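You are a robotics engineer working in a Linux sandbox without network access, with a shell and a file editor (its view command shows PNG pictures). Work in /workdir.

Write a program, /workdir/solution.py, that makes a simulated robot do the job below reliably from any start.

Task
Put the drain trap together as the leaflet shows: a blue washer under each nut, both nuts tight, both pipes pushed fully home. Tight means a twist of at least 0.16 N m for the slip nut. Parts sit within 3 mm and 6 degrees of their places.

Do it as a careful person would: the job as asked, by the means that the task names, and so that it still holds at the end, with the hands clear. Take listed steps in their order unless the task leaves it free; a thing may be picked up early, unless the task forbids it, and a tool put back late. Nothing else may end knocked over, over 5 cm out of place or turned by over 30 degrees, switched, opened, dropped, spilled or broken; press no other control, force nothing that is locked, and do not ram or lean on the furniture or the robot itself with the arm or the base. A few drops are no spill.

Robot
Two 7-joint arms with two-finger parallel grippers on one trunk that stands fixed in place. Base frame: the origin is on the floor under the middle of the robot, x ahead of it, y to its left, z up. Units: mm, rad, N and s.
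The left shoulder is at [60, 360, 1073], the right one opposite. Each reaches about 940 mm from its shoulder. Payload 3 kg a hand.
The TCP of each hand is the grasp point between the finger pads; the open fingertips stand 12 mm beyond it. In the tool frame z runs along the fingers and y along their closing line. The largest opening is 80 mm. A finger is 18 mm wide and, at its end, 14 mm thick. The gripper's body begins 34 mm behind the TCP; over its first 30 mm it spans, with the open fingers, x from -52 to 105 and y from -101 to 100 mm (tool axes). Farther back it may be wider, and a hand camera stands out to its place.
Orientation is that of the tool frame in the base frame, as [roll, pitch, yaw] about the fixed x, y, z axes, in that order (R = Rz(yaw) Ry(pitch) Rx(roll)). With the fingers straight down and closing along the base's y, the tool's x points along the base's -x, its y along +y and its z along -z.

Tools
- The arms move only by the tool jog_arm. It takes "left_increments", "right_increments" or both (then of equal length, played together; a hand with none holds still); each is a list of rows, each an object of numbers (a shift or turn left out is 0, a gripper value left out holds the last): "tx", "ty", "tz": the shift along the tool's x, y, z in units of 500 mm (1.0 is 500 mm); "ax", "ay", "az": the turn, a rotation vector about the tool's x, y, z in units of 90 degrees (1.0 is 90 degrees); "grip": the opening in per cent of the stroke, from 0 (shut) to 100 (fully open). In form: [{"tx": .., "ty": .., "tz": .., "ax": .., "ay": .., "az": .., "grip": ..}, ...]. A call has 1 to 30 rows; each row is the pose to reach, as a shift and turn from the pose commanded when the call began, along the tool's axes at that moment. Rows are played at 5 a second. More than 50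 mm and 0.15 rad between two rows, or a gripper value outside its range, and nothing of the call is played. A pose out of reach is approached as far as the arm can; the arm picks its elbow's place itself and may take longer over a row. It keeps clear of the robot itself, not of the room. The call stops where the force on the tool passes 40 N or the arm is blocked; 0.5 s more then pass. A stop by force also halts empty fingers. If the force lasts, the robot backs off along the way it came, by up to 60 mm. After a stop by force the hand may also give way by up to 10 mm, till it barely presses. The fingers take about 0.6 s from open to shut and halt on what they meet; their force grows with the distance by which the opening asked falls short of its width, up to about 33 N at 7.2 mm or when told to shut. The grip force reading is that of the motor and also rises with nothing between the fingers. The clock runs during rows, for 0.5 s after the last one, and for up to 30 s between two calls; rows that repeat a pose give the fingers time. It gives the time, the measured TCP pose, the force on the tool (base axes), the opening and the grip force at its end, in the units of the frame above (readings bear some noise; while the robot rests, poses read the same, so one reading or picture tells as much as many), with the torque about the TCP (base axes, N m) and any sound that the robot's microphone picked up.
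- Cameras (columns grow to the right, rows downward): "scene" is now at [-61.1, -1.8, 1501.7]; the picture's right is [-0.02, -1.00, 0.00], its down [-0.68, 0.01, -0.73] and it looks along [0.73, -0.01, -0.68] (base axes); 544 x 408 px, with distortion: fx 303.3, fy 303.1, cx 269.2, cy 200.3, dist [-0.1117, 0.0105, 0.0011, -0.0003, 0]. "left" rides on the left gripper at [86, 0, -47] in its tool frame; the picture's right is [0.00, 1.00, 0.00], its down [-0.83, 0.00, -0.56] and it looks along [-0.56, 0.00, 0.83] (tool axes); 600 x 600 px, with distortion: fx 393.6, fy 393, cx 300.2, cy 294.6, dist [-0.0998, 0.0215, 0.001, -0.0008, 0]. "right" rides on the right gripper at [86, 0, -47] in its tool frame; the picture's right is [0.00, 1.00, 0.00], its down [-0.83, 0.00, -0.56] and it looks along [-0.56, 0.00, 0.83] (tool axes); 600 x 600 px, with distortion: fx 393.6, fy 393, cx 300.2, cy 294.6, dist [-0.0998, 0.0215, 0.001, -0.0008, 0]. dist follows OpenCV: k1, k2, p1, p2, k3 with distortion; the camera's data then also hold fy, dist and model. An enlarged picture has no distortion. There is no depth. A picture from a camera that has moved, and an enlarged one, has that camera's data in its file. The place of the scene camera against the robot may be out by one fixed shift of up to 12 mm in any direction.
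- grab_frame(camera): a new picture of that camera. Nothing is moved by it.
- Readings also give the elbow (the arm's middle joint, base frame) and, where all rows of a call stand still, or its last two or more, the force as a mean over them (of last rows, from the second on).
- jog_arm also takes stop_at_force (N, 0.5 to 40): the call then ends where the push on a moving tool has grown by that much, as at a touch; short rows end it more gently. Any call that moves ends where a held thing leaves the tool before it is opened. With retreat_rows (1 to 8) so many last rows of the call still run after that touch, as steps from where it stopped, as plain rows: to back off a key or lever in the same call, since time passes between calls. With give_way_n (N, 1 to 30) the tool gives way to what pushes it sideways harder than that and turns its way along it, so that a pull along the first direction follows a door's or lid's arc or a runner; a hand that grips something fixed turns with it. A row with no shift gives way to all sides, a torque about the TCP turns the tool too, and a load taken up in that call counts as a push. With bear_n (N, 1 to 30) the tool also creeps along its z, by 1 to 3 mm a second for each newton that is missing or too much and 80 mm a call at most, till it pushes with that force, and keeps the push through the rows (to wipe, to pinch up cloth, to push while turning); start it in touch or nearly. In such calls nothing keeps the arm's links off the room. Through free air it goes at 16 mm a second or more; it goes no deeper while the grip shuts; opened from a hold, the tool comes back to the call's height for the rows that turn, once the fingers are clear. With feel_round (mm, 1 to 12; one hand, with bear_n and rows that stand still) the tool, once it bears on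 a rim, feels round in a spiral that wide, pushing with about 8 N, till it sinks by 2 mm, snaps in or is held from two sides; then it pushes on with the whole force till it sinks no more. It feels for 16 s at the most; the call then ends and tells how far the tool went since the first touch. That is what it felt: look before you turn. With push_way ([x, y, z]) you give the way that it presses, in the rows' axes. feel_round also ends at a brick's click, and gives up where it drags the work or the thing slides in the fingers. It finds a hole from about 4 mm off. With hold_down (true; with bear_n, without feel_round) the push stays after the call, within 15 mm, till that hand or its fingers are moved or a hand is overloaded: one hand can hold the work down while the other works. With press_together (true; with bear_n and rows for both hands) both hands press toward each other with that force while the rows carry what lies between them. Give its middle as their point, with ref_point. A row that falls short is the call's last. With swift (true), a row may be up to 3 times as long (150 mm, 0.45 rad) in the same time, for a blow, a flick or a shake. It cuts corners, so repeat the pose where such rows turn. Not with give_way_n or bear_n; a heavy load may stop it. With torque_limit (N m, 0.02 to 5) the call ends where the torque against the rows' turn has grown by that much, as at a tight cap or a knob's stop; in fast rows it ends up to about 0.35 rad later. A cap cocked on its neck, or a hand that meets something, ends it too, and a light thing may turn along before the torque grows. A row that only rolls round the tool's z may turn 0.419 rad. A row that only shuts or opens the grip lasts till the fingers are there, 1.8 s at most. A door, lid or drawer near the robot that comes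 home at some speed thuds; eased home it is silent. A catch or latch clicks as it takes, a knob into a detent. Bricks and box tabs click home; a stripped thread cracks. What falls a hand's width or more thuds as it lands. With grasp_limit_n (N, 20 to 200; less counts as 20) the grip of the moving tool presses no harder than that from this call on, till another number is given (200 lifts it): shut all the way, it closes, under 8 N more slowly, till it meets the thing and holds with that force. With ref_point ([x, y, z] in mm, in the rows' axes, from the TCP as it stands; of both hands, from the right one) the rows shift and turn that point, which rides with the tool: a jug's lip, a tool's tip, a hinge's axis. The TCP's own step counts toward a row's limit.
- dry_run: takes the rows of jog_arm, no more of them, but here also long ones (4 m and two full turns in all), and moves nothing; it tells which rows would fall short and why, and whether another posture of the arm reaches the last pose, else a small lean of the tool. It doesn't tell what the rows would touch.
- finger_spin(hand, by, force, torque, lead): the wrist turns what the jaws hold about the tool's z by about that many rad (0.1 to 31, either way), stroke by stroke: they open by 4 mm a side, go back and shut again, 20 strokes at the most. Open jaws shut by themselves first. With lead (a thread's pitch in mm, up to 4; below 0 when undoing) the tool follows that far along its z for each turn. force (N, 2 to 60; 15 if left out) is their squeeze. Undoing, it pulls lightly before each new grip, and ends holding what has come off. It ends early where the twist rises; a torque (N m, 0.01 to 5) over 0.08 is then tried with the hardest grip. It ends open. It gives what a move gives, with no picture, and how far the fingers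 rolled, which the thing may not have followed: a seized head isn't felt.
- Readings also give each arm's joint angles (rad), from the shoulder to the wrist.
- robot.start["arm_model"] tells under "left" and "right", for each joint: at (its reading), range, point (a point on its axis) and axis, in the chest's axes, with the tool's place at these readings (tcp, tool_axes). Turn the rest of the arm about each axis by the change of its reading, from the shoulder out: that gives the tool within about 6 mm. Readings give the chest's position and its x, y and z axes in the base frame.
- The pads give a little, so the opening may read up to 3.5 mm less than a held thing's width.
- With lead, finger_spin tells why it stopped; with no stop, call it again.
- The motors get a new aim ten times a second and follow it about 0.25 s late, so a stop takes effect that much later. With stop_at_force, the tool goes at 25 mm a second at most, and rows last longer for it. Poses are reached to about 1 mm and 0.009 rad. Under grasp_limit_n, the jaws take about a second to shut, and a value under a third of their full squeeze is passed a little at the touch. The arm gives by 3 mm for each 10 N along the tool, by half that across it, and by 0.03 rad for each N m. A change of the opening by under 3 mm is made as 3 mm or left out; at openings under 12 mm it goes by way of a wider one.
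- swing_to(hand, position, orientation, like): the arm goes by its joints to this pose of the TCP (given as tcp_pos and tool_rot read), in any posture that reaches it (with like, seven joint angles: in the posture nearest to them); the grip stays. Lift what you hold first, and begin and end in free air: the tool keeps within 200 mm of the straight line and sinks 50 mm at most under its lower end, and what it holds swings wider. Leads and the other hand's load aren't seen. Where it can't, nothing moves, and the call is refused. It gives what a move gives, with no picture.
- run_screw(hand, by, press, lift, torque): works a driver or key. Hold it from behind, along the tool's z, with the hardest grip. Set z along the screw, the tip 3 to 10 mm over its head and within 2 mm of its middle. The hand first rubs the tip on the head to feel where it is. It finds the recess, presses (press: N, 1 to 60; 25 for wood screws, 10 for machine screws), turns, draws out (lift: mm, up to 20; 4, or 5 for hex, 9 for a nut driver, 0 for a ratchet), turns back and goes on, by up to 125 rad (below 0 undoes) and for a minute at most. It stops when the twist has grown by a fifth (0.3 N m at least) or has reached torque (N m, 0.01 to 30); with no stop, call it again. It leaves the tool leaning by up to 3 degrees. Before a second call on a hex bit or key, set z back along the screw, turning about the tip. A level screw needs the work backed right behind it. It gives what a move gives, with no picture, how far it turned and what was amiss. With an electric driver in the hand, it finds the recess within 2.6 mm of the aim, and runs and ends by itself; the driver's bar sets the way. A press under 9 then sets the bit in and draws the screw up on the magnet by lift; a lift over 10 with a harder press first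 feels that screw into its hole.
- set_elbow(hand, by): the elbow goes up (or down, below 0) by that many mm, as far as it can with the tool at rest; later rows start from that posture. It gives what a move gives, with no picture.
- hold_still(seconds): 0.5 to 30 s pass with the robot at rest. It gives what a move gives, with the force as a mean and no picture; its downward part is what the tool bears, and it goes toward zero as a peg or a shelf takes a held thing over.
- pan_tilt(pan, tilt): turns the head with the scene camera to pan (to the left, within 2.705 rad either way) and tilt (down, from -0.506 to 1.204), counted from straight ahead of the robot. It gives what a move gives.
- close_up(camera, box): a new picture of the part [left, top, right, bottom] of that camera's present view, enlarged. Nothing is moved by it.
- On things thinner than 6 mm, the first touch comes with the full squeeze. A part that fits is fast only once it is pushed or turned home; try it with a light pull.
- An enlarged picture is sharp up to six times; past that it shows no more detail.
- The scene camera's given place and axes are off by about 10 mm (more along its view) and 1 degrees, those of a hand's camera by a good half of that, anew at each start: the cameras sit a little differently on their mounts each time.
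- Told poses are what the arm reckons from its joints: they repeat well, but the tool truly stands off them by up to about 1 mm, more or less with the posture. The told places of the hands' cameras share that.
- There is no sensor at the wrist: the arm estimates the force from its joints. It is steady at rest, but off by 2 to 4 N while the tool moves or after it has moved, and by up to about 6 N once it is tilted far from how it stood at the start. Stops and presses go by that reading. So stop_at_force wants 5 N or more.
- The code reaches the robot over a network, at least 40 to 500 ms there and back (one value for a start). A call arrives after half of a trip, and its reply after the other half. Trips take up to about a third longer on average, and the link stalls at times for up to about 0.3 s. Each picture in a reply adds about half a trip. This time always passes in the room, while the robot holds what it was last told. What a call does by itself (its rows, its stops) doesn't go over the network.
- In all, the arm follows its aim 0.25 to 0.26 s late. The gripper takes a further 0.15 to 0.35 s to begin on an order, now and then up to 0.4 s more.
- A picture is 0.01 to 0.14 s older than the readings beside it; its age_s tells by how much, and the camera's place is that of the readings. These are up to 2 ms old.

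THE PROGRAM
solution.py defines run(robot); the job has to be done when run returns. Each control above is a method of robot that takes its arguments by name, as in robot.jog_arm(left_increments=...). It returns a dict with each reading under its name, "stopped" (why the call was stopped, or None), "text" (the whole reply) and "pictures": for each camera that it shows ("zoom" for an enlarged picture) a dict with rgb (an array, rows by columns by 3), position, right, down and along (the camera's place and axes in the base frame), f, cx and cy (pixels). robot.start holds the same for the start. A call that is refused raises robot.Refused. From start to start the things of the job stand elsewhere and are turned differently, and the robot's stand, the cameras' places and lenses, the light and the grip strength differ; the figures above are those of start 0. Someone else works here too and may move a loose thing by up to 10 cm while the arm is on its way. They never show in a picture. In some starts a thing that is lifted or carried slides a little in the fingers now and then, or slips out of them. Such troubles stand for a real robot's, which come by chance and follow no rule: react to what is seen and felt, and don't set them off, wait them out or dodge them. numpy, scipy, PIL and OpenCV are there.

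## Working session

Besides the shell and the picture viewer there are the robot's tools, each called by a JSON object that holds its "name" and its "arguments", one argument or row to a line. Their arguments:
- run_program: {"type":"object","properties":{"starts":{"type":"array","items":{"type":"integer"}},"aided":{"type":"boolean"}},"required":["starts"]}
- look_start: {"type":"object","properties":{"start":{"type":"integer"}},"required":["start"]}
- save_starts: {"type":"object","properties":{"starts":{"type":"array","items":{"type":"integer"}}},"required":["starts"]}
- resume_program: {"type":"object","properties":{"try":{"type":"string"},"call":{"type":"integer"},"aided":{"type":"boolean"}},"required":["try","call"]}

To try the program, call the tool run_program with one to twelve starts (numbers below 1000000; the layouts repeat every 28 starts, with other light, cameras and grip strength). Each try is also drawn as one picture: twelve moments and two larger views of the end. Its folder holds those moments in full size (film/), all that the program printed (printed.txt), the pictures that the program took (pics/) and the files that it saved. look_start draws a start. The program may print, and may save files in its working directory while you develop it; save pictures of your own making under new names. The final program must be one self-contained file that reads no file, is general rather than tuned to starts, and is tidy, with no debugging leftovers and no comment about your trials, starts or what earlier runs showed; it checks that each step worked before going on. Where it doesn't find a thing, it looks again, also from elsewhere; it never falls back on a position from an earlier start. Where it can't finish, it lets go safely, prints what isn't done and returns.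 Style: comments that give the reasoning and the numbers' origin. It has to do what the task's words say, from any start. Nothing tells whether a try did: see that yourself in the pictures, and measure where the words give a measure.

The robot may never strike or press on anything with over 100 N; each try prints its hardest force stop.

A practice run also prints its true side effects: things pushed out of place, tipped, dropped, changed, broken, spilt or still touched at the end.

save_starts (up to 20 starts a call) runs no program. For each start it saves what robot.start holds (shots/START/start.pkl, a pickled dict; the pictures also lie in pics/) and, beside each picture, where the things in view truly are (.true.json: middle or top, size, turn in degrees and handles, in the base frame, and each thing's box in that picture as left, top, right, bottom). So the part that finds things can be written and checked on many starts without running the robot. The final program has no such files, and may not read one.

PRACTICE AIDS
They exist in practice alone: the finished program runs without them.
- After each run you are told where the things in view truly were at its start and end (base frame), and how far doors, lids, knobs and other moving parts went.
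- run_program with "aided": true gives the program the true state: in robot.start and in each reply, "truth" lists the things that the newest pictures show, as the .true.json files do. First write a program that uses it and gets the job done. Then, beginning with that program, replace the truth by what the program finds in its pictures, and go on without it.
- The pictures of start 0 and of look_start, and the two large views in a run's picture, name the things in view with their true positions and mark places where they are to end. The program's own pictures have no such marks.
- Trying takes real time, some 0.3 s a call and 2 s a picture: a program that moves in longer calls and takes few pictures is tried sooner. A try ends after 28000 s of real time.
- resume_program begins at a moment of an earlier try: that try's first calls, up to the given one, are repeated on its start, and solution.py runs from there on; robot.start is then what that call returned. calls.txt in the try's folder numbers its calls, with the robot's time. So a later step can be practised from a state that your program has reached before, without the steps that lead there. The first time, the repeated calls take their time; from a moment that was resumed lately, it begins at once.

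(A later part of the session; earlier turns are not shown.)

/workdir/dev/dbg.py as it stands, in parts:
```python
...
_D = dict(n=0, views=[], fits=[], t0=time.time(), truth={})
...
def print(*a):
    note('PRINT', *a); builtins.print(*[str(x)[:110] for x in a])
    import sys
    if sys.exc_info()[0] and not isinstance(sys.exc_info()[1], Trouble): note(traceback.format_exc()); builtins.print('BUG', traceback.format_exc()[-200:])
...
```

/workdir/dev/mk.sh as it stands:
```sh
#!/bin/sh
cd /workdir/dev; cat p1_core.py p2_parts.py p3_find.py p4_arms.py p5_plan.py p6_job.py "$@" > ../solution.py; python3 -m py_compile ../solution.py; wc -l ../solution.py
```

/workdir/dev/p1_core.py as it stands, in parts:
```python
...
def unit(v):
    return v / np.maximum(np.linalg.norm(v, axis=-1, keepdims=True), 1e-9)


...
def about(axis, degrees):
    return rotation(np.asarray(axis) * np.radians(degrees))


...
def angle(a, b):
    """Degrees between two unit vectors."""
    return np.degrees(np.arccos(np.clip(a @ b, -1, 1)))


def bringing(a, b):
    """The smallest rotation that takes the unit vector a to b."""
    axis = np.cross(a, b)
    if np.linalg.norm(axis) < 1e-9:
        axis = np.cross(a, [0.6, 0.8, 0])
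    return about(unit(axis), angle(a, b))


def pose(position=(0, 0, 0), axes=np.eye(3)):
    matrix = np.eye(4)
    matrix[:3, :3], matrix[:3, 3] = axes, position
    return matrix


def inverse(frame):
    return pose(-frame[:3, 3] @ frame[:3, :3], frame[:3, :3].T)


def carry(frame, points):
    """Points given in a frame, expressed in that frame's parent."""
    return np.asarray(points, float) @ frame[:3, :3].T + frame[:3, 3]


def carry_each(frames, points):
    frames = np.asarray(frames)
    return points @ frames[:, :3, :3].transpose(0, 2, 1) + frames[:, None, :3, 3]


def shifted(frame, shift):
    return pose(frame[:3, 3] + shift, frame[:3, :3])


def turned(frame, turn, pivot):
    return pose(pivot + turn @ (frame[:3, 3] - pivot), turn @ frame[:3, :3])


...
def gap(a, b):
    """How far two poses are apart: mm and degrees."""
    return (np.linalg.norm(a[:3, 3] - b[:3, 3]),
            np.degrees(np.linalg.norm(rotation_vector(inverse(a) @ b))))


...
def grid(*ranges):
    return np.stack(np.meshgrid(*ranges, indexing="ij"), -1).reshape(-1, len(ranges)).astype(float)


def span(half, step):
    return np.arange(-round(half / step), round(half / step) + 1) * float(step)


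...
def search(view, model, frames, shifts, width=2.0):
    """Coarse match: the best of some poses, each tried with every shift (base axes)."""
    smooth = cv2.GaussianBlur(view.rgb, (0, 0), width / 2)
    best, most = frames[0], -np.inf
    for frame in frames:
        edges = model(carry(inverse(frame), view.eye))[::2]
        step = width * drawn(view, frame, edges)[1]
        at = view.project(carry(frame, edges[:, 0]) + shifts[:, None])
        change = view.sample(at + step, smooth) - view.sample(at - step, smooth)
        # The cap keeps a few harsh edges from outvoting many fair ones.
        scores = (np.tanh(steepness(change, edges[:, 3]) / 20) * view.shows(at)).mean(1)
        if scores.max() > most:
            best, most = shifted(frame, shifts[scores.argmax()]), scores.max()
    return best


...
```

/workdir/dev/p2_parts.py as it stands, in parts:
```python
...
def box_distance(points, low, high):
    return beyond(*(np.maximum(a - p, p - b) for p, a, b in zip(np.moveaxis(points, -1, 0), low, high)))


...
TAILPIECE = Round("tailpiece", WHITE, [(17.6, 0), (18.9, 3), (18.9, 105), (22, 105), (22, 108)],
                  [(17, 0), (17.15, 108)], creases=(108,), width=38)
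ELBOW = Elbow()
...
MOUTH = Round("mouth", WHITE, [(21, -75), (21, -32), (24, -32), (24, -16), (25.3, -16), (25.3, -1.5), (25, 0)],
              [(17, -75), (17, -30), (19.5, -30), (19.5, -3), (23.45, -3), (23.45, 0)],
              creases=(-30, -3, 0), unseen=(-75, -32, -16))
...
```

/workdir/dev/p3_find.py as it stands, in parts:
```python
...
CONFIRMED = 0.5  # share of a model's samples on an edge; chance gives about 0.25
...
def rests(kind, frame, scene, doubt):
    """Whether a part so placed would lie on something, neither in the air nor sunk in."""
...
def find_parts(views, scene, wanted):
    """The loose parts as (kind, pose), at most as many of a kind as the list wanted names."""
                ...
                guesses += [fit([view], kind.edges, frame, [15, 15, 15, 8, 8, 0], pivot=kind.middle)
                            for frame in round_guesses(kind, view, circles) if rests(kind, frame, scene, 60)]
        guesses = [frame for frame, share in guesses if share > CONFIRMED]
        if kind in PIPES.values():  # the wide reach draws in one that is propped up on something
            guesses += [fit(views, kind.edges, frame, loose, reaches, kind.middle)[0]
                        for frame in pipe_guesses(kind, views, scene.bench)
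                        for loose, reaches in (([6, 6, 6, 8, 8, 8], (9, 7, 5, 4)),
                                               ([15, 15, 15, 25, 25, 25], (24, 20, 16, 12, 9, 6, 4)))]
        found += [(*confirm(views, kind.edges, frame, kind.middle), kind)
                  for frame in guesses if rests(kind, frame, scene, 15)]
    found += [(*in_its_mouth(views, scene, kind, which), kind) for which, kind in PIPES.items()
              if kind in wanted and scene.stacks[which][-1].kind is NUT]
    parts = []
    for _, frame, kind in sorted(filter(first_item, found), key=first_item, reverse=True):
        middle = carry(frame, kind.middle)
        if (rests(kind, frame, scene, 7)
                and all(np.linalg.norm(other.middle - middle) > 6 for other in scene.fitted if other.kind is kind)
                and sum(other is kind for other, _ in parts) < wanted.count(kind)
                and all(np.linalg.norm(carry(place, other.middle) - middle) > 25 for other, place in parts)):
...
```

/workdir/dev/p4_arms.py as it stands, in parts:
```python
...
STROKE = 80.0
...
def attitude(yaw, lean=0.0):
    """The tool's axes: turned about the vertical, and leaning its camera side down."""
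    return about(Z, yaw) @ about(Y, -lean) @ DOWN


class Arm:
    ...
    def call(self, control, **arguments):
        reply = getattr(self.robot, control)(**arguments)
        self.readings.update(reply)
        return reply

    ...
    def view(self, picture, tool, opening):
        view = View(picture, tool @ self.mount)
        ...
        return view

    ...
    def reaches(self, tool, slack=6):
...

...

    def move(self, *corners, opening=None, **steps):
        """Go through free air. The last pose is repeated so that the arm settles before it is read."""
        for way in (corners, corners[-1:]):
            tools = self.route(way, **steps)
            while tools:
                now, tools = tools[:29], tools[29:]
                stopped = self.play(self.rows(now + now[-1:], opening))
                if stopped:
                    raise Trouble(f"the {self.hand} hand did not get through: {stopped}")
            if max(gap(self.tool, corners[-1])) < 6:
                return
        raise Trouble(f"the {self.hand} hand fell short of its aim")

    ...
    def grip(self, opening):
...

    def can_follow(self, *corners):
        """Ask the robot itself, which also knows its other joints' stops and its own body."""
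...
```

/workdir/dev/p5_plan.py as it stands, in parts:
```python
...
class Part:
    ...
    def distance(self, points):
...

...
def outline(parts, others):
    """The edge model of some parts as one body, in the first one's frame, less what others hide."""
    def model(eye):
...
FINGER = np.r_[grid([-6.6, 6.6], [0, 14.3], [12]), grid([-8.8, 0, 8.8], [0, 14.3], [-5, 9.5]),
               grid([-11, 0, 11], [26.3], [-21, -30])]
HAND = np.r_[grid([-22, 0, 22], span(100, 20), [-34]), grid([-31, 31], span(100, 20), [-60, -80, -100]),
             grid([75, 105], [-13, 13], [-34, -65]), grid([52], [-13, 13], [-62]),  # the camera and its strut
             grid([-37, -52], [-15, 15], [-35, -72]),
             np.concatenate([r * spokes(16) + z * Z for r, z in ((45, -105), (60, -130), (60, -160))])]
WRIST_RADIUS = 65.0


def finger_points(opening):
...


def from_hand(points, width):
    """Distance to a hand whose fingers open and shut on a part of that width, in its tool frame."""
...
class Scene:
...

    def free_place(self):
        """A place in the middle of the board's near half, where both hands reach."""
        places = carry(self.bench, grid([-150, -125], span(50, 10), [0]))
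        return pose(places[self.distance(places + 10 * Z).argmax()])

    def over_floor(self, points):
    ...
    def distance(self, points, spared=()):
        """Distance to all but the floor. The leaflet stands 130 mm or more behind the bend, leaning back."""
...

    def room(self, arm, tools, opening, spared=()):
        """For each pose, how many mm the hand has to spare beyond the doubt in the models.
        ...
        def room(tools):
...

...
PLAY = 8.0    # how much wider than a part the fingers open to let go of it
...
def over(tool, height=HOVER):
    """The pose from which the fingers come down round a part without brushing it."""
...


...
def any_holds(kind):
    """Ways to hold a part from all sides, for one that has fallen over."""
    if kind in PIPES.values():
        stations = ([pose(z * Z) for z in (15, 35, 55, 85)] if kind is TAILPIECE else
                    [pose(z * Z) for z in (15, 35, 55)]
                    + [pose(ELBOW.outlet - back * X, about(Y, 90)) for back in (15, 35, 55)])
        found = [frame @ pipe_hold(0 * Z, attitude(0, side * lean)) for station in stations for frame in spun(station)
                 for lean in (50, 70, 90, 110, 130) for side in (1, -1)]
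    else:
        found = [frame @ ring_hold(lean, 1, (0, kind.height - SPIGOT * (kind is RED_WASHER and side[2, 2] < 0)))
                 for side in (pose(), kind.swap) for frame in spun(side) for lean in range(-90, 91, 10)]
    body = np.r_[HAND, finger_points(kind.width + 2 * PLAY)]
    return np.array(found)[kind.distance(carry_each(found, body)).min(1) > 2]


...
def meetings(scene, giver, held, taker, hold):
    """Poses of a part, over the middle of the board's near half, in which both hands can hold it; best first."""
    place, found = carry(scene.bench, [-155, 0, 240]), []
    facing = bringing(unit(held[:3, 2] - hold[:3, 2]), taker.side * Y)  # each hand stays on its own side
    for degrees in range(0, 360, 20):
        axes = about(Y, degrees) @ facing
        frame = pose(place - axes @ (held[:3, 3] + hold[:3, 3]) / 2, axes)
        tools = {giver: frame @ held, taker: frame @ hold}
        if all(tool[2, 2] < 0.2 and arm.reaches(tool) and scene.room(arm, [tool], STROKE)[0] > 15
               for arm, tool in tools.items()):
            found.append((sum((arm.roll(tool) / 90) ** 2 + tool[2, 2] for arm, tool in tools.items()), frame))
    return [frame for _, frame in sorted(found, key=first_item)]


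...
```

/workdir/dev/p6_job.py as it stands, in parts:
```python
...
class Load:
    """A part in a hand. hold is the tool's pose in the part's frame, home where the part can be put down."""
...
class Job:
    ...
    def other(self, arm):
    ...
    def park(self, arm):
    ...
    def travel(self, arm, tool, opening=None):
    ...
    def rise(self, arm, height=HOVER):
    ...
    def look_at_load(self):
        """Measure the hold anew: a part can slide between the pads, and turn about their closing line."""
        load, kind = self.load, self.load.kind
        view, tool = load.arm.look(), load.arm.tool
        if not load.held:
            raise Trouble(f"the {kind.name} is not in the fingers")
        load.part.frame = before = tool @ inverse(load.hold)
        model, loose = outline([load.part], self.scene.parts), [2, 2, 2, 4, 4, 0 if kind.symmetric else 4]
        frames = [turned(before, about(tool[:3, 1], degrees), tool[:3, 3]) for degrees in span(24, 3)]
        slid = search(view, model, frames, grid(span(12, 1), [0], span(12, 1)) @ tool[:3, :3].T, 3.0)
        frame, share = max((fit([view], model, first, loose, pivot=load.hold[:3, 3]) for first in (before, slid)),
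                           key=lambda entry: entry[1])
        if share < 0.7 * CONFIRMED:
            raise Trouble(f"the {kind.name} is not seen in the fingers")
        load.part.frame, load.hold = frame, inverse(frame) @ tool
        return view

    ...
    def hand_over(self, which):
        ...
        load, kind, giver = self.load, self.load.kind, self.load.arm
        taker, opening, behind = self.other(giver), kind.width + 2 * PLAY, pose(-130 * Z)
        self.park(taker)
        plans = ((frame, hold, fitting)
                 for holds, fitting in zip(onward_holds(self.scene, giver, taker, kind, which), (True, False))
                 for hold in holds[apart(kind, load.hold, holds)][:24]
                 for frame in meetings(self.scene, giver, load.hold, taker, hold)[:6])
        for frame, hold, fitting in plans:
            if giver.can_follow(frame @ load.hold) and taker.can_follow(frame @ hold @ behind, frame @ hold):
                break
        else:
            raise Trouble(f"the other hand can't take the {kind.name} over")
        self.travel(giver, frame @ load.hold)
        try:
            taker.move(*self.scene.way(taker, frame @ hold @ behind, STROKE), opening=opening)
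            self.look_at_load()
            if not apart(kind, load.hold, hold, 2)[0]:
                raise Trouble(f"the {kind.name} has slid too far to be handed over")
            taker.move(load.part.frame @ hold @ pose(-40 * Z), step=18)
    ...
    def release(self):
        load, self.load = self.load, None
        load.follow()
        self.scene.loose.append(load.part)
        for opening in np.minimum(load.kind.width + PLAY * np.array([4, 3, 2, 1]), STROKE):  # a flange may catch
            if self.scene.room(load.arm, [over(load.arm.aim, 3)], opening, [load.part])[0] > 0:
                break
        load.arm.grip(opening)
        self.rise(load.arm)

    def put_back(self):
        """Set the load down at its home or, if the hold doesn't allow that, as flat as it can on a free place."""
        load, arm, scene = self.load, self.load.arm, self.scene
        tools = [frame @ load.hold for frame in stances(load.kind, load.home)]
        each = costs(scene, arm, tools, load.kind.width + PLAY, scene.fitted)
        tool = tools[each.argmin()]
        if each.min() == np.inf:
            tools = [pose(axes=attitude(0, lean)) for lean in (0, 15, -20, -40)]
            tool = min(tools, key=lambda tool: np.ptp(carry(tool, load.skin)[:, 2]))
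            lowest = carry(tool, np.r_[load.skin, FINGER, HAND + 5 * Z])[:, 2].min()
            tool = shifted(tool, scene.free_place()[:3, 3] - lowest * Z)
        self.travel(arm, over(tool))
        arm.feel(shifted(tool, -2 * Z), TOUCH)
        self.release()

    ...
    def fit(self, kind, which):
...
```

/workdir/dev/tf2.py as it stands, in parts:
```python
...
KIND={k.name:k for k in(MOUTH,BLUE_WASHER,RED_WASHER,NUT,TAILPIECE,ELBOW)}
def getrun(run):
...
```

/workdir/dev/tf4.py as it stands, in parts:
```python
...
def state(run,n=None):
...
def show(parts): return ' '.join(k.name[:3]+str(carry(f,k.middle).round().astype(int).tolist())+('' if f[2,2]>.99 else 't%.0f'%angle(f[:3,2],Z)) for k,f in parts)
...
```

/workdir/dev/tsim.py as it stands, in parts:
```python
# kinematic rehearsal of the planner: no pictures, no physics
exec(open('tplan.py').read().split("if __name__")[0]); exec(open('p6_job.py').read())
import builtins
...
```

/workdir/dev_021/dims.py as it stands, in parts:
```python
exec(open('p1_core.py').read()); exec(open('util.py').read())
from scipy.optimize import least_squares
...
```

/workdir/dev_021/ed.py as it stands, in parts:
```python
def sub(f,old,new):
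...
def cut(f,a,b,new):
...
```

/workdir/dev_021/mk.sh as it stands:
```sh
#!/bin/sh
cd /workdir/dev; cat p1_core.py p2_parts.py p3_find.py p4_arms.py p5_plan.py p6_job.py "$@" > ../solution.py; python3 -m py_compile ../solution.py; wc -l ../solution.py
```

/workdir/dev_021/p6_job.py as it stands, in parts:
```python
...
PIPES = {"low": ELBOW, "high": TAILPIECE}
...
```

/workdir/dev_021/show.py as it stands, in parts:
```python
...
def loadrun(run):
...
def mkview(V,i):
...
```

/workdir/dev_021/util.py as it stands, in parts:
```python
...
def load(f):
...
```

View /workdir/pics/m.png

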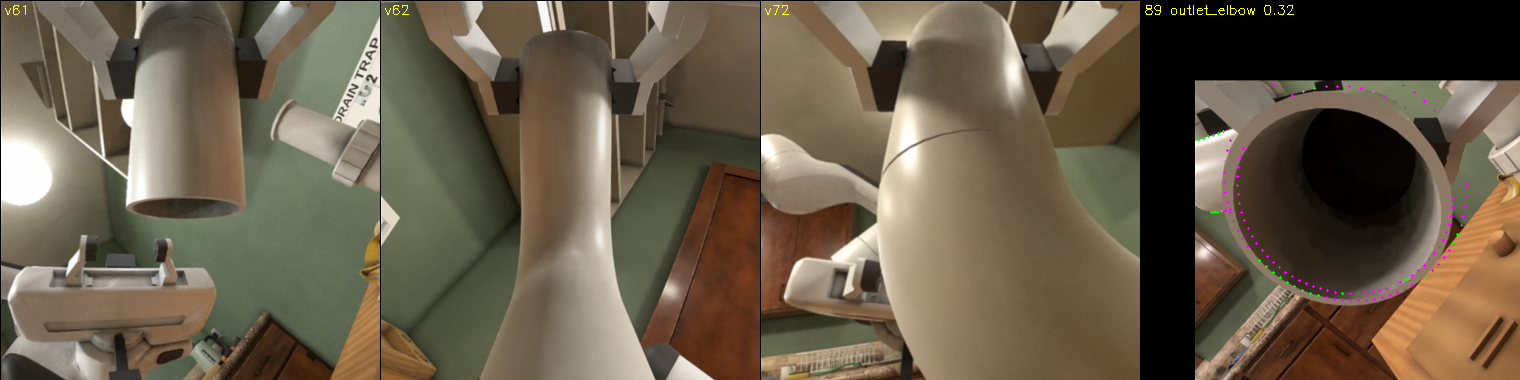

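```bash
cd /workdir/dev && cat > x_two.py <<'E'
def _xrun(self):
    self.scene=sc=Scene(pose([793,15,758])); rng=np.random.default_rng(int(self.robot.start['pictures']['left']['rgb'].astype(int).sum())); out=[]
    for giver in self.arms:
        taker=self.other(giver)
        for a in self.arms: self.park(a); a.call('set_elbow',hand=a.hand,by=300); a.aim=a.tool
        for k in range(3):
            g=pose([620,15,1080],attitude(-giver.side*rng.uniform(60,100),rng.uniform(55,85)))
            if not giver.can_follow(g): continue
            giver.move(g,opening=44); n=0
            while n<70:
                ax=attitude(rng.uniform(-180,180)); d=unit(np.r_[rng.normal(0,.5),-taker.side,rng.normal(-.3,.5)]); ax=bringing(-Z,d)@ax
                t=pose(g[:3,3]-d*rng.uniform(0,70)+rng.normal(0,15,3),ax)
                if not taker.reaches(t) or d[2]>.3: continue
                n+=1; ok=taker.can_follow(t@pose(-130*Z),t); out.append((giver.hand,giver.tool,t,ok,_D['dry'][:200]))
    pickle.dump(out,open('dry.pkl','wb'))
Job.run=_xrun
E
./mk.sh dbg.py x_two.py
```

```text
1905 ../solution.py
```

{"name": "run_program", "arguments": {
  "starts": [0,3,11],
  "aided": true
}}

```text
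start 0: the program ran to its end; ended at 95 s after 439 calls; force stops 0; side effects: none; picture: runs/025_start0/film.png
truly, at the start (base frame, mm): slip washer middle [668.0, 125.0, 770.0], turned -90.0 degrees; slip washer middle [668.0, -95.0, 770.0], turned -90.0 degrees; flanged tailpiece middle [844.0, 198.0, 812.0], turned -80.0 degrees; outlet elbow middle [813.0, -185.0, 815.0], turned -90.0 degrees; flange washer middle [607.0, 224.0, 764.0], turned 95.0 degrees; slip nut middle [678.0, 225.0, 768.0], turned -90.0 degrees; slip nut middle [738.0, -182.0, 768.0], turned -122.0 degrees; trap bend middle [793.0, 15.0, 832.0], turned -90.0 degrees
truly, at the end (base frame, mm): slip washer middle [668.0, 125.0, 770.0], turned -90.0 degrees; slip washer middle [668.0, -95.0, 770.0], turned -90.0 degrees; flanged tailpiece middle [844.0, 198.0, 812.0], turned -80.0 degrees; outlet elbow middle [813.0, -185.0, 815.0], turned -90.0 degrees; flange washer middle [607.0, 224.0, 764.0], turned 95.0 degrees; slip nut middle [678.0, 225.0, 768.0], turned -90.0 degrees; slip nut middle [738.0, -182.0, 768.0], turned -122.0 degrees; trap bend middle [793.0, 15.0, 832.0], turned -90.0 degrees; trap board middle [743.0, 15.0, 789.0], turned -90.0 degrees

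start 3: the program ran to its end; ended at 76 s after 439 calls; force stops 0; side effects: none; picture: runs/025_start3/film.png
truly, at the start (base frame, mm): slip washer middle [668.0, 125.0, 770.0], turned -90.0 degrees; slip washer middle [668.0, -95.0, 770.0], turned -90.0 degrees; flanged tailpiece middle [829.0, 264.0, 812.0], turned -7.0 degrees; outlet elbow middle [813.0, -185.0, 815.0], turned -90.0 degrees; flange washer middle [600.0, 47.0, 764.0], turned -31.0 degrees; slip nut middle [678.0, 225.0, 768.0], turned -90.0 degrees; slip nut middle [701.0, -187.0, 768.0], turned -77.0 degrees; trap bend middle [793.0, 15.0, 832.0], turned -90.0 degrees; trap board middle [743.0, 15.0, 789.0], turned -90.0 degrees
truly, at the end (base frame, mm): slip washer middle [668.0, 125.0, 770.0], turned -90.0 degrees; slip washer middle [668.0, -95.0, 770.0], turned -90.0 degrees; flanged tailpiece middle [829.0, 264.0, 812.0], turned -7.0 degrees; outlet elbow middle [813.0, -185.0, 815.0], turned -90.0 degrees; flange washer middle [600.0, 47.0, 764.0], turned -31.0 degrees; slip nut middle [678.0, 225.0, 768.0], turned -90.0 degrees; slip nut middle [701.0, -187.0, 768.0], turned -77.0 degrees; trap bend middle [793.0, 15.0, 832.0], turned -90.0 degrees; trap board middle [743.0, 15.0, 789.0], turned -90.0 degrees

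start 11: the program ran to its end; ended at 143 s after 439 calls; force stops 0; side effects: none; picture: runs/025_start11/film.png
truly, at the start (base frame, mm): slip washer middle [668.0, 125.0, 770.0], turned -90.0 degrees; slip washer middle [668.0, -95.0, 770.0], turned -90.0 degrees; flanged tailpiece middle [841.0, 159.0, 812.0], turned -62.0 degrees; outlet elbow middle [813.0, -185.0, 815.0], turned -90.0 degrees; flange washer middle [666.0, 54.0, 764.0], turned -169.0 degrees; slip nut middle [594.0, 232.0, 768.0], turned 64.0 degrees; slip nut middle [684.0, -208.0, 768.0], turned 156.0 degrees; trap bend middle [793.0, 15.0, 832.0], turned -90.0 degrees
truly, at the end (base frame, mm): slip washer middle [668.0, 125.0, 770.0], turned -90.0 degrees; slip washer middle [668.0, -95.0, 770.0], turned -90.0 degrees; flanged tailpiece middle [841.0, 159.0, 812.0], turned -62.0 degrees; outlet elbow middle [813.0, -185.0, 815.0], turned -90.0 degrees; flange washer middle [666.0, 54.0, 764.0], turned -169.0 degrees; slip nut middle [594.0, 232.0, 768.0], turned 64.0 degrees; slip nut middle [684.0, -208.0, 768.0], turned 156.0 degrees; trap bend middle [793.0, 15.0, 832.0], turned -90.0 degrees; trap board middle [743.0, 15.0, 789.0], turned -90.0 degrees
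```

```bash
cd /workdir/dev && cat > t2h.py <<'E'
exec(open('tplan.py').read().split("if __name__")[0])
import pickle,glob
D=sum([pickle.load(open(f,'rb')) for f in glob.glob('../runs/025_*/dry.pkl')],[])
R=[]
for h,g,t,ok,txt in D:
    cat='ok' if ok else 'meet' if 'other arm' in txt else 'else'
    if cat=='else': continue
    rel=inverse(g)@t; body=np.r_[HAND,finger_points(44),finger_points(60)]
    c=min(from_hand(carry(f,body),44).min() for f in (rel,inverse(rel)))
    c2=min(box_distance(carry(f,HAND),(-31,-100,-105),(31,100,-34)).min() for f in (rel,inverse(rel)))
    R.append((ok,c,angle(rel[:3,2],Z),np.linalg.norm(rel[:3,3]),c2,*[np.linalg.norm(carry(rel,-z*Z)+z*Z) for z in (40,70,100,140)]))
R=np.array(R); print(len(D),len(R),R[:,0].mean())
for j,n in enumerate('clear angle tcp bodies b40 b70 b100 b140'.split(),1):
    ts=np.sort(R[:,j]); e=[((R[:,j]>t)!=R[:,0]).mean() for t in ts]; print(n,ts[np.argmin(e)].round(),min(e).round(3),'min ok',R[R[:,0]==1,j].min().round(),'max fail',R[R[:,0]==0,j].max().round())
for a in range(-30,60,8):
    m=(R[:,1]>=a)&(R[:,1]<a+8); print(a,m.sum(),R[m,0].mean().round(2) if m.any() else '')
print(collections.Counter(t[4].split('(row')[1][3:40] for t in D if not t[3]).most_common(8))
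E
python3 t2h.py; grep set_elbow -c ../runs/025_start0/log.txt; head -8 ../runs/025_start0/log.txt | cut -c1-330
```

```text
1260 1058 1.0
0
  1 2.9 _xrun/park/move l  [459.7, 429.1, 1112.9] y-0.0 t0.0 F [-1.4, 1.1, 1.1] T [-0.02, -0.14, -0.05] E [-10.0, 363.0, 1392.3] o 79.9 0.1  
      TRUE slip washer [668.0, 125.0, 770.0] yaw -90.0 tilt 0 [766.0, 774.0]
      TRUE slip washer [668.0, -95.0, 770.0] yaw -90.0 tilt 0 [766.0, 774.0]
      TRUE flanged tailpiece [844.0, 198.0, 812.0] yaw -80.0 tilt 0 [758.0, 866.0]
      TRUE outlet elbow [813.0, -185.0, 815.0] yaw -90.0 tilt 3 [753.0, 876.0]
      TRUE flange washer [607.0, 224.0, 764.0] yaw 95.0 tilt 0 [758.0, 771.0]
      TRUE slip nut [678.0, 225.0, 768.0] yaw -90.0 tilt 0 [758.0, 777.0]
      TRUE slip nut [738.0, -182.0, 768.0] yaw -122.0 tilt 0 [758.0, 777.0]Traceback (most recent call last):
  File "/workdir/dev/t2h.py", line 14, in <module>
    ts=np.sort(R[:,j]); e=[((R[:,j]>t)!=R[:,0]).mean() for t in ts]; print(n,ts[np.argmin(e)].round(),min(e).round(3),'min ok',R[R[:,0]==1,j].min().round(),'max fail',R[R[:,0]==0,j].max().round())
                                                                                                                                                                       ~~~~~~~~~~~~~~~~~~^^
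    return umr_maximum(a, axis, None, out, keepdims, initial, where)
ValueError: zero-size array to reduction operation maximum which has no identity
```

```bash
cd /workdir/dev && sed -i '/^for j,n/,+1d' t2h.py && python3 t2h.py; grep -v TRUE ../runs/025_start0/log.txt | head -6 | cut -c1-300;  grep -h "cannot follow" ../runs/024_start46/log.txt | head -2; grep -h "cannot follow" ../runs/024_start46/log.txt | wc -l;  grep -h "cannot follow" ../runs/024_start48/log.txt | head -2;
```

```text
1260 1058 1.0
-30 9 1.0
-22 22 1.0
-14 218 1.0
-6 202 1.0
2 197 1.0
10 132 1.0
18 93 1.0
26 75 1.0
34 58 1.0
42 33 1.0
50 10 1.0
58 2 1.0
[(' joint 7 at its end (1 is at the shou', 103), (' the arm is stretched; short by 19.0 ', 6), (' the arm is stretched; short by 21.0 ', 6), (' the arm is stretched; short by 20.0 ', 6), (' the arm is stretched; short by 24.0 ', 5), (' the arm is stretched; short by 10.0 ', 4), (' joint 5 at its end (1 is at the shou', 4), (' the arm is stretched; short by 17.0 ', 4)]
  1 2.9 _xrun/park/move l  [459.7, 429.1, 1112.9] y-0.0 t0.0 F [-1.4, 1.1, 1.1] T [-0.02, -0.14, -0.05] E [-10.0, 363.0, 1392.3] o 79.9 0.1  
  2 3.8 _run_code/_xrun l {'hand': 'left', 'by': 300} [459.8, 429.0, 1113.0] y-0.0 t0.0 F [-1.2, 1.1, 1.4] T [-0.01, -0.13, -0.05] E [-10.0, 363.0, 1392.3] o 79.9 0.1  ['left hand out of reach, approached as far as the arm can: row 1']
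  3 7.1 _xrun/park/move r  [459.9, -429.9, 1113.2] y-0.0 t0.1 F [1.9, 1.1, -0.4] T [-0.25, 0.28, -0.07] E [-12.0, -381.9, 1391.1] o 79.9 0.1  
  4 8.0 _run_code/_xrun r {'hand': 'right', 'by': 300} [460.0, -429.8, 1113.1] y-0.0 t0.1 F [1.9, 1.1, -0.5] T [-0.26, 0.29, -0.07] E [-12.0, -381.9, 1391.1] o 79.9 0.1  ['right hand out of reach, approached as far as the arm can: row 1']
  6 13.2 _xrun/move l  [621.2, 15.8, 1079.6] y-76.5 t74.5 F [-2.0, 0.2, -3.4] T [-0.21, 0.09, -0.15] E [185.1, 302.1, 1368.9] o 43.9 0.0  
   cannot follow right [ 634.61    6.95 1100.79] y181 t31 slack 115 right hand would fall short: row 7, 8 (row 7: joint 7 at its end (1 is at the shoulder); short by 12.0 mm and 1.152 rad; another posture of the arm reaches the last pose)
   cannot follow right [ 648.46   41.86 1024.84] y191 t51 slack 189 right hand would fall short: row 5, 6, 7, 8 (row 5: the arm would meet the other arm; short by 15.0 mm and 0.122 rad; no clear posture reaches the last pose from here; it does with the tool turned by [-0.454, 0.227, 0.157] rad about the base axes)
   cannot follow right [ 657.36   41.86 1019.31] y182 t50 slack 145 right hand would fall short: row 5, 6, 7, 8 (row 5: the arm would meet the other arm; short by 58.0 mm and 0.454 rad; no clear posture reaches the last pose from here)
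110
   cannot follow left [636.34 -34.25 980.11] y57 t66 slack 213 left hand would fall short: row 7 (row 7: joint 2, 7 at its end (1 is at the shoulder); short by 2.0 mm and 0.698 rad; another posture of the arm reaches the last pose)
   cannot follow right [791.8  -40.1  993.53] y20 t10 slack 34 right hand would fall short: row 7, 8 (row 7: joint 1 at its end (1 is at the shoulder); short by 29.0 mm and 0.017 rad; another posture of the arm reaches the last pose)
```

```bash
cd /workdir/runs/024_start33 && ls film | tail -4; python3 - <<'E'
from PIL import Image
im=Image.open('film.png'); print(im.size); im.crop((0,600,1280,1000)).save('/workdir/pics/e.png')
E
```

```text
08_365s.png
09_436s.png
10_545s.png
11_677s.png
(1280, 1000)
```

View /workdir/pics/e.png

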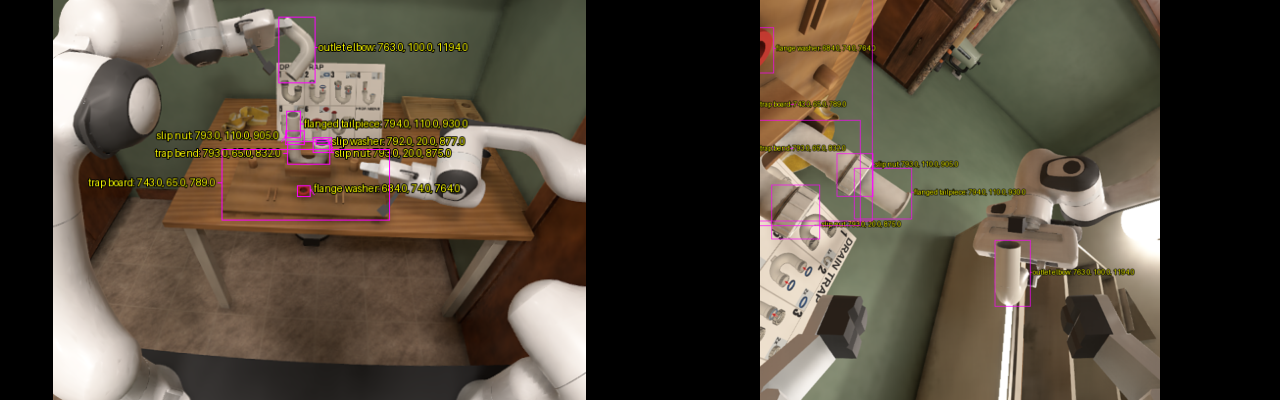

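```bash
cd /workdir/dev && cat tf4.py; grep -h -A4 "^find_parts" ../runs/024_start3[17]/log.txt ../runs/024_start4[156]/log.txt | grep "find_parts\|^     tailp" | cut -c1-110 | head -60; grep -B12 "no red washer" ../runs/024_start46/log.txt | grep "find_parts\|TRUE"; grep "TRUE flange washer" ../runs/024_start46/log.txt | head -5
```

```text
exec(open('tf2.py').read().split("if __name__=='__main__':\n  for")[0])
def state(run,n=None):
    S=pickle.load(open(f'../runs/{run}/states.pkl','rb')); st=S[max(k for k in S if n is None or k<=n)]
    sc=Scene(st['bench']); sc.stacks={w:[Part(KIND[k],f) for k,f in s] for w,s in st['stacks'].items()}
    return sc,[KIND[k] for a,k,w in st['todo'] if a=='fit']
def show(parts): return ' '.join(k.name[:3]+str(carry(f,k.middle).round().astype(int).tolist())+('' if f[2,2]>.99 else 't%.0f'%angle(f[:3,2],Z)) for k,f in parts)
if __name__=='__main__':
  for a in sys.argv[1:]:
    run,k=a.split(':'); V,sc,ids=getrun(run); I=[i for i in ids if len(i)==4 or i[0]==2 and len(i)==6][int(k)]
    wanted=[BLUE_WASHER]*2+[NUT]*2+[TAILPIECE,ELBOW,RED_WASHER]
    if I[0]>2 and os.path.exists(f'../runs/{run}/states.pkl'): sc,wanted=state(run,V[I[0]][5])
    t=time.time(); P=find_parts([mkview(V,i) for i in I],sc,wanted); print(a,len(P),len(wanted),'%.0fs'%(time.time()-t),show(P),flush=True)
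find_parts [2, 3, 4, 5, 6, 7] 249s
find_parts [45, 46, 47, 48] 43s
find_parts [45, 46, 47, 48, 49, 50] 103s
find_parts [45, 46, 47, 48, 49, 50, 51, 52] 171s
find_parts [45, 46, 47, 48, 49, 50, 51, 52, 53, 54] 92s
find_parts [45, 46, 47, 48, 49, 50, 51, 52, 53, 54, 55, 56] 186s
find_parts [57, 58, 59, 60] 39s
find_parts [57, 58, 59, 60, 61, 62] 35s
find_parts [57, 58, 59, 60, 61, 62, 63, 64] 34s
find_parts [57, 58, 59, 60, 61, 62, 63, 64, 65, 66] 70s
find_parts [57, 58, 59, 60, 61, 62, 63, 64, 65, 66, 67, 68] 67s
find_parts [69, 70, 71, 72] 13s
find_parts [69, 70, 71, 72, 73, 74] 22s
find_parts [69, 70, 71, 72, 73, 74, 75, 76] 33s
find_parts [69, 70, 71, 72, 73, 74, 75, 76, 77, 78] 38s
find_parts [69, 70, 71, 72, 73, 74, 75, 76, 77, 78, 79, 80] 40s
find_parts [81, 82, 83, 84] 17s
find_parts [81, 82, 83, 84, 85, 86] 36s
find_parts [81, 82, 83, 84, 85, 86, 87, 88] 36s
find_parts [81, 82, 83, 84, 85, 86, 87, 88, 89, 90] 26s
find_parts [81, 82, 83, 84, 85, 86, 87, 88, 89, 90, 91, 92] 39s
     tailpiece [773.24  48.85 876.35] [0.02 0.03 1.  ]
find_parts [93, 94, 95, 96] 28s
find_parts [93, 94, 95, 96, 97, 98] 32s
find_parts [93, 94, 95, 96, 97, 98, 99, 100] 28s
find_parts [93, 94, 95, 96, 97, 98, 99, 100, 101, 102] 38s
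find_parts [93, 94, 95, 96, 97, 98, 99, 100, 101, 102, 103, 104] 33s
find_parts [105, 106, 107, 108] 11s
find_parts [105, 106, 107, 108, 109, 110] 25s
find_parts [105, 106, 107, 108, 109, 110, 111, 112] 33s
find_parts [105, 106, 107, 108, 109, 110, 111, 112, 113, 114] 47s
find_parts [105, 106, 107, 108, 109, 110, 111, 112, 113, 114, 115, 116] 38s
find_parts [2, 3, 4, 5, 6, 7] 288s
find_parts [45, 46, 47, 48] 97s
     tailpiece [ 934.09 -242.24  774.17] [ 0.16 -0.97 -0.19]
find_parts [49, 50, 51, 52] 110s
     tailpiece [ 935.97 -242.48  772.59] [ 0.13 -0.98 -0.17]
find_parts [53, 54, 55, 56] 122s
find_parts [53, 54, 55, 56, 57, 58] 73s
find_parts [53, 54, 55, 56, 57, 58, 59, 60] 166s
     tailpiece [791.17 -22.8  881.9 ] [-0.01 -0.03  1.  ]
find_parts [62, 63, 64, 65] 37s
     tailpiece [ 934.45 -242.34  774.48] [ 0.14 -0.97 -0.18]
find_parts [66, 67, 68, 69] 22s
     tailpiece [ 935.6  -242.01  772.88] [ 0.13 -0.97 -0.19]
find_parts [70, 71, 72, 73] 50s
     tailpiece [ 935.29 -242.7   774.43] [ 0.14 -0.98 -0.16]
find_parts [2, 3, 4, 5, 6, 7] 298s
find_parts [45, 46, 47, 48] 98s
     tailpiece [737.17 201.41 777.88] [-0.46  0.89  0.04]
find_parts [51, 52, 53, 54] 146s
     tailpiece [735.96 200.37 777.67] [-0.46  0.88  0.04]
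find_parts [65, 66, 67, 68] 49s
find_parts [73, 74, 75, 76] 41s
find_parts [80, 81, 82, 83] 25s
find_parts [2, 3, 4, 5, 6, 7] 294s
find_parts [45, 46, 47, 48] 40s
     tailpiece [937.8   53.09 760.27] [0.41 0.91 0.04]
find_parts [49, 50, 51, 52] 108s
     tailpiece [937.95  53.04 760.  ] [0.41 0.91 0.04]
      TRUE outlet elbow [793.0, -18.0, 945.0] yaw -90.0 tilt 1 [886.0, 1004.0]
      TRUE flanged tailpiece [793.0, 110.0, 930.0] yaw 89.0 tilt 0 [876.0, 984.0]
      TRUE outlet elbow [794.0, -18.0, 903.0] yaw -89.0 tilt 1 [844.0, 963.0]
      TRUE flanged tailpiece [793.0, 111.0, 930.0] yaw 88.0 tilt 0 [876.0, 984.0]
      TRUE outlet elbow [794.0, -20.0, 902.0] yaw -89.0 tilt 4 [840.0, 964.0]
      TRUE flange washer [600.0, 101.0, 764.0] yaw 121.0 tilt 0 [758.0, 771.0]
      TRUE flange washer [599.0, 101.0, 766.0] yaw 121.0 tilt 10 [755.0, 777.0]
      TRUE flange washer [583.0, 100.0, 756.0] yaw 99.0 tilt 53 [730.0, 781.0]
      TRUE flange washer [583.0, 100.0, 755.0] yaw 99.0 tilt 51 [730.0, 781.0]
      TRUE flange washer [576.0, 99.0, 750.0] yaw 104.0 tilt 17 [736.0, 764.0]
```

```bash
cd /workdir/dev && cat > tf6.py <<'E'
exec(open('tf4.py').read().split("if __name__=='__main__':\n  for a")[0])
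_c=confirm
def confirm(views,model,frame,pivot):
    o=_c(views,model,frame,pivot); C.append(o); return o
for a in sys.argv[1:]:
    run,k=a.split(':'); V,sc,ids=getrun(run); I=[i for i in ids if len(i)==4 or i[0]==2 and len(i)==6][int(k)]; C=[]
    if I[0]>2: sc,wanted=state(run,V[I[0]][5])
    P=find_parts([mkview(V,i) for i in I],sc,[TAILPIECE,ELBOW]); print(a,show(P),[round(s,2) for k,f in P for s,g in C if g is f],flush=True)
E
export OMP_NUM_THREADS=1
(python3 tf6.py 024_start37:1 024_start37:2 024_start41:1 024_start45:1 024_start44:0 023_start38:0 024_start42:2 > /tmp/a.txt 2>&1 &
python3 tf6.py 024_start37:4 024_start37:5 024_start46:1 024_start47:1 024_start47:2 024_start48:1 024_start48:2 024_start43:1 > /tmp/b.txt 2>&1; wait); cat /tmp/a.txt /tmp/b.txt
```

```text
024_start37:1 out[813, -228, 827] tai[932, -243, 774]t97 [np.float64(1.88), np.float64(1.19)]
024_start37:2 out[813, -228, 827] tai[936, -242, 773]t100 [np.float64(1.94), np.float64(1.15)]
024_start41:1 out[813, -129, 826] tai[737, 202, 778]t88 [np.float64(1.9), np.float64(1.69)]
024_start45:1 out[813, -178, 826] tai[938, 53, 760]t88 [np.float64(1.93), np.float64(1.66)]
024_start44:0 tai[743, 252, 760]t87 out[814, -278, 826] [np.float64(2.0), np.float64(1.82)]
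023_start38:0 tai[796, 343, 762]t88 out[814, -178, 826] [np.float64(2.0), np.float64(1.92)]
024_start42:2 out[813, -177, 828] [np.float64(1.94)]
024_start37:4 out[813, -228, 828] tai[934, -242, 775]t100 [np.float64(1.89), np.float64(1.19)]
024_start37:5 out[813, -228, 828] tai[936, -242, 773]t100 [np.float64(1.95), np.float64(1.07)]
024_start46:1 out[624, -171, 779]t92 tai[656, -158, 777]t93 [np.float64(1.91), np.float64(1.24)]
024_start47:1 out[812, -78, 826] tai[711, 243, 780]t86 [np.float64(1.93), np.float64(1.83)]
024_start47:2 out[873, -61, 775]t87 tai[793, 157, 1035]t177 [np.float64(1.7), np.float64(1.12)]
024_start48:1 out[813, -278, 827] tai[742, 240, 761]t88 [np.float64(1.95), np.float64(1.89)]
024_start48:2 out[828, -261, 777]t89 tai[822, -289, 775]t91 [np.float64(1.68), np.float64(1.27)]
024_start43:1 out[814, -177, 826] [np.float64(1.93)]
```

```bash
cd /workdir/dev && python3 - <<'E'
from ed import *
sub('p1_core.py','''        edges = model(carry(inverse(frame), view.eye))[::2]
''','''        edges = model(carry(inverse(frame), view.eye))[::2]
        if not len(edges):
            continue
''')
sub('p3_find.py','''        found += [(*confirm(views, kind.edges, frame, kind.middle), kind)
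                  for frame in guesses if rests(kind, frame, scene, 15)]
''','''        confirmed = [confirm(views, kind.edges, frame, kind.middle)
                     for frame in guesses if rests(kind, frame, scene, 15)]
        # Any two straight edges, as of the leaflet, give a third of a pipe's outline.
        found += [(score, frame, kind) for score, frame in confirmed if score > 1.35 or kind not in PIPES.values()]
''')
sub('p4_arms.py','''            while tools:
                now, tools''','''            while tools:
                self.tuck_in()
                now, tools''')
sub('p4_arms.py','''    def move(self, *corners''','''    def tuck_in(self):
        """While the hand lies level, the arm's elbow wanders outward, to where furniture may stand."""
        if self.side * (self.readings[self.hand + "_elbow"][1] - self.shoulder[1]) > 110:
            self.call("set_elbow", hand=self.hand, by=300)
            self.aim, self.doubt = self.tool, 0.3

    def move(self, *corners''')
f='p5_plan.py'
sub(f,'''    def free_place(self):
        """A place in the middle of the board's near half, where both hands reach."""
        places = carry(self.bench, grid([-150, -125], span(50, 10), [0]))
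        return pose(places[self.distance(places + 10 * Z).argmax()])
''','''    def free_place(self, body=10 * Z):
        """The place in the middle of the board's near half, where both hands reach, with most room for a body."""
        places = carry(self.bench, grid([-150, -125], span(50, 10), [0]))
        return pose(places[self.distance(places[:, None] + body).min(1).argmax()])
''')
sub(f,'''    return np.array(found)[kind.distance(carry_each(found, body)).min(1) > 2]
''','''    clear = kind.distance(carry_each(found, body)).min(1) > 2
    in_sight = kind.distance(carry_each(found, LENS))[:, 0] > 40  # any nearer, it fills the picture
    return np.array(found)[clear & in_sight]
''')
sub(f,'''WRIST_RADIUS = 65.0
''','''LENS = np.array([[86.0, 0, -47]])
WRIST_RADIUS = 65.0
''')
sub(f,'[-155, 0, 240]','[-165, 0, 300]')
f='p6_job.py'
cut(f,'''        frames = [turned(before, about(tool[:3, 1], degrees)''','''        if share < 0.7 * CONFIRMED:''','''        frame, share = fit([view], model, before, loose, pivot=load.hold[:3, 3])
        slides = grid(span(24, 1.5), [0], span(24, 1.5)) @ tool[:3, :3].T
        for swing in (0, 21, -21, 42, -42, 63, -63):
            if share > 0.75:
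                break
            frames = [turned(before, about(tool[:3, 1], swing + more), tool[:3, 3]) for more in span(9, 3)]
            slid = fit([view], model, search(view, model, frames, slides, 4.0), loose, (9, 6, 4, 2.5, 1.5),
                       load.hold[:3, 3])
            if slid[1] > share:
                frame, share = slid
''')
sub(f,'''            if giver.can_follow(frame @ load.hold) and taker.can_follow(frame @ hold @ behind, frame @ hold):
                break
''','''            if giver.can_follow(frame @ load.hold):
                if gap(giver.aim, frame @ load.hold)[0] > 100:  # it may still stand in the taker's way
                    self.travel(giver, frame @ load.hold)
                if taker.can_follow(frame @ hold @ behind, frame @ hold):
                    break
''')
cut(f,'''        for opening in np.minimum(load.kind.width + PLAY * np.array''','''        self.rise(load.arm)

    def put_back''','''        opening = load.kind.width + PLAY  # and wider as far as there is room, or a flange may catch
        while (opening + PLAY <= min(load.kind.width + 4 * PLAY, STROKE)
               and self.scene.room(load.arm, [over(load.arm.aim, 3)], opening + PLAY, [load.part])[0] > 0):
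            opening += PLAY
        load.arm.grip(opening)
''')
sub(f,'''            lowest = carry(tool, np.r_[load.skin, FINGER, HAND + 5 * Z])[:, 2].min()
            tool = shifted(tool, scene.free_place()[:3, 3] - lowest * Z)
''','''            body = np.r_[load.skin, finger_points(STROKE), HAND + 5 * Z]
            tool = shifted(tool, -carry(tool, body)[:, 2].min() * Z)
            tool = scene.free_place(carry(tool, body)) @ tool
''')
E
python3 - <<'E'
import re,glob,numpy as np
m=[]
for f in glob.glob('/workdir/runs/02[013]_*/log.txt'):
    m.append(max(abs(float(x)) for x in re.findall(r' E \[[-\d.]+, ([-\d.]+)',open(f).read())))
print(np.sort(m).round())
E
cat > tl.py <<'E'
# replay look_at_load on saved views, with the hold put out on purpose
exec(open('tf4.py').read().split("if __name__=='__main__':\n  for a")[0]); exec(open('p6_job.py').read())
class A:
    def __init__(s,v,o): s.v=v; s.tool=v.tool; s.opening=o
    def look(s): return s.v
def look(V,sc,vi,kind,frame):
    J=Job.__new__(Job); J.scene=sc; J.load=Load(Part(kind,frame),A(mkview(V,vi),V[vi][3]),None)
    try: J.look_at_load(); return J.load.part.frame
    except Trouble: return None
if sys.argv[1]=='37':
    V,F=loadrun('024_start37'); sc,_=state('024_start37'); t=time.time(); f=look(V,sc,44,TAILPIECE,shifted(F[59][1],49.2*Z)); print(carry(f,TAILPIECE.middle),angle(f[:3,2],Z),time.time()-t)
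rng=np.random.default_rng(0)
for run in sys.argv[2:]:
    V,F=loadrun(run); seen=set(); out=[]
    for vi,fr,e,sh,what in F:
        k=KIND.get(what.replace('_',' '))
        if k is None or k is MOUTH or abs(V[vi][3]-k.width+1.5)>2.5 or vi in seen: continue
        seen.add(vi)
        if len(seen)%2: continue
        sc,_=state(run,V[vi][5]); tool=V[vi][2]
        wrong=turned(shifted(fr,tool[:3,:3]@(rng.uniform(-1,1,3)*[8,0,14])),about(tool[:3,1],rng.uniform(-30,30)),tool[:3,3])
        t=time.time(); f=look(V,sc,vi,k,wrong)
        out.append('%s:%s(%.0fs)'%(what[0],'None' if f is None else '%.1f/%.1f'%(gap(f,fr)[0],angle(f[:3,2],fr[:3,2])),time.time()-t))
    print(run,' '.join(out),flush=True)
E
export OMP_NUM_THREADS=1
(python3 tl.py 37 023_start38 023_start30 > /tmp/a.txt 2>&1 &
python3 tl.py x 023_start35 023_start40 > /tmp/b.txt 2>&1; wait); cat /tmp/a.txt /tmp/b.txt
```

```text
[366. 374. 374. 376. 377. 378. 380. 381. 381. 384. 384. 384. 384. 385.
 386. 386. 387. 388. 390. 391. 393. 398. 399. 405. 411. 417. 421. 431.
 435. 439. 441. 514. 531. 537. 540. 541.]
[739.76  85.   849.25] 19.637882202852566 2.081333875656128
023_start38 b:0.4/0.2(1s) b:0.2/0.1(1s) b:0.3/0.1(1s) b:0.1/0.2(0s) s:0.0/0.0(1s) s:0.0/0.0(1s) s:0.1/0.1(4s) s:0.1/0.0(1s) t:0.0/0.0(1s) t:0.0/0.0(1s) o:0.1/0.0(1s) o:0.1/0.1(1s) r:0.1/0.1(3s) r:0.7/0.3(1s)
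023_start30 b:4.4/1.5(0s) b:0.6/0.2(0s) b:0.4/0.2(1s) b:0.4/0.2(1s) s:0.0/0.0(0s) s:0.0/0.0(1s) s:2.7/1.2(1s) s:0.0/0.0(1s) t:0.0/0.0(1s) t:0.0/0.0(1s) o:0.0/0.0(3s) o:0.0/0.0(2s) o:0.0/0.0(3s) r:0.1/0.1(4s) r:13.7/10.6(4s)
023_start35 b:0.2/0.1(1s) b:0.2/0.0(1s) b:0.9/0.3(1s) b:0.8/0.4(1s) s:0.0/0.0(1s) s:0.0/0.0(1s) s:0.0/0.0(2s) s:0.0/0.0(1s) t:0.0/0.0(1s) t:4.4/2.8(5s) o:0.0/0.0(0s) o:0.0/0.0(0s) r:7.2/1.8(1s) r:0.4/0.3(1s)
023_start40 b:1.5/0.6(0s) b:0.3/0.1(0s) b:0.1/0.1(1s) b:0.0/0.0(1s) s:0.0/0.0(0s) s:0.0/0.0(1s) s:0.0/0.0(1s) s:0.0/0.0(1s) t:3.9/2.4(3s) t:4.2/3.2(2s) o:0.0/0.0(1s) o:7.8/3.5(4s) r:31.0/19.7(3s) r:0.2/0.0(1s)
```

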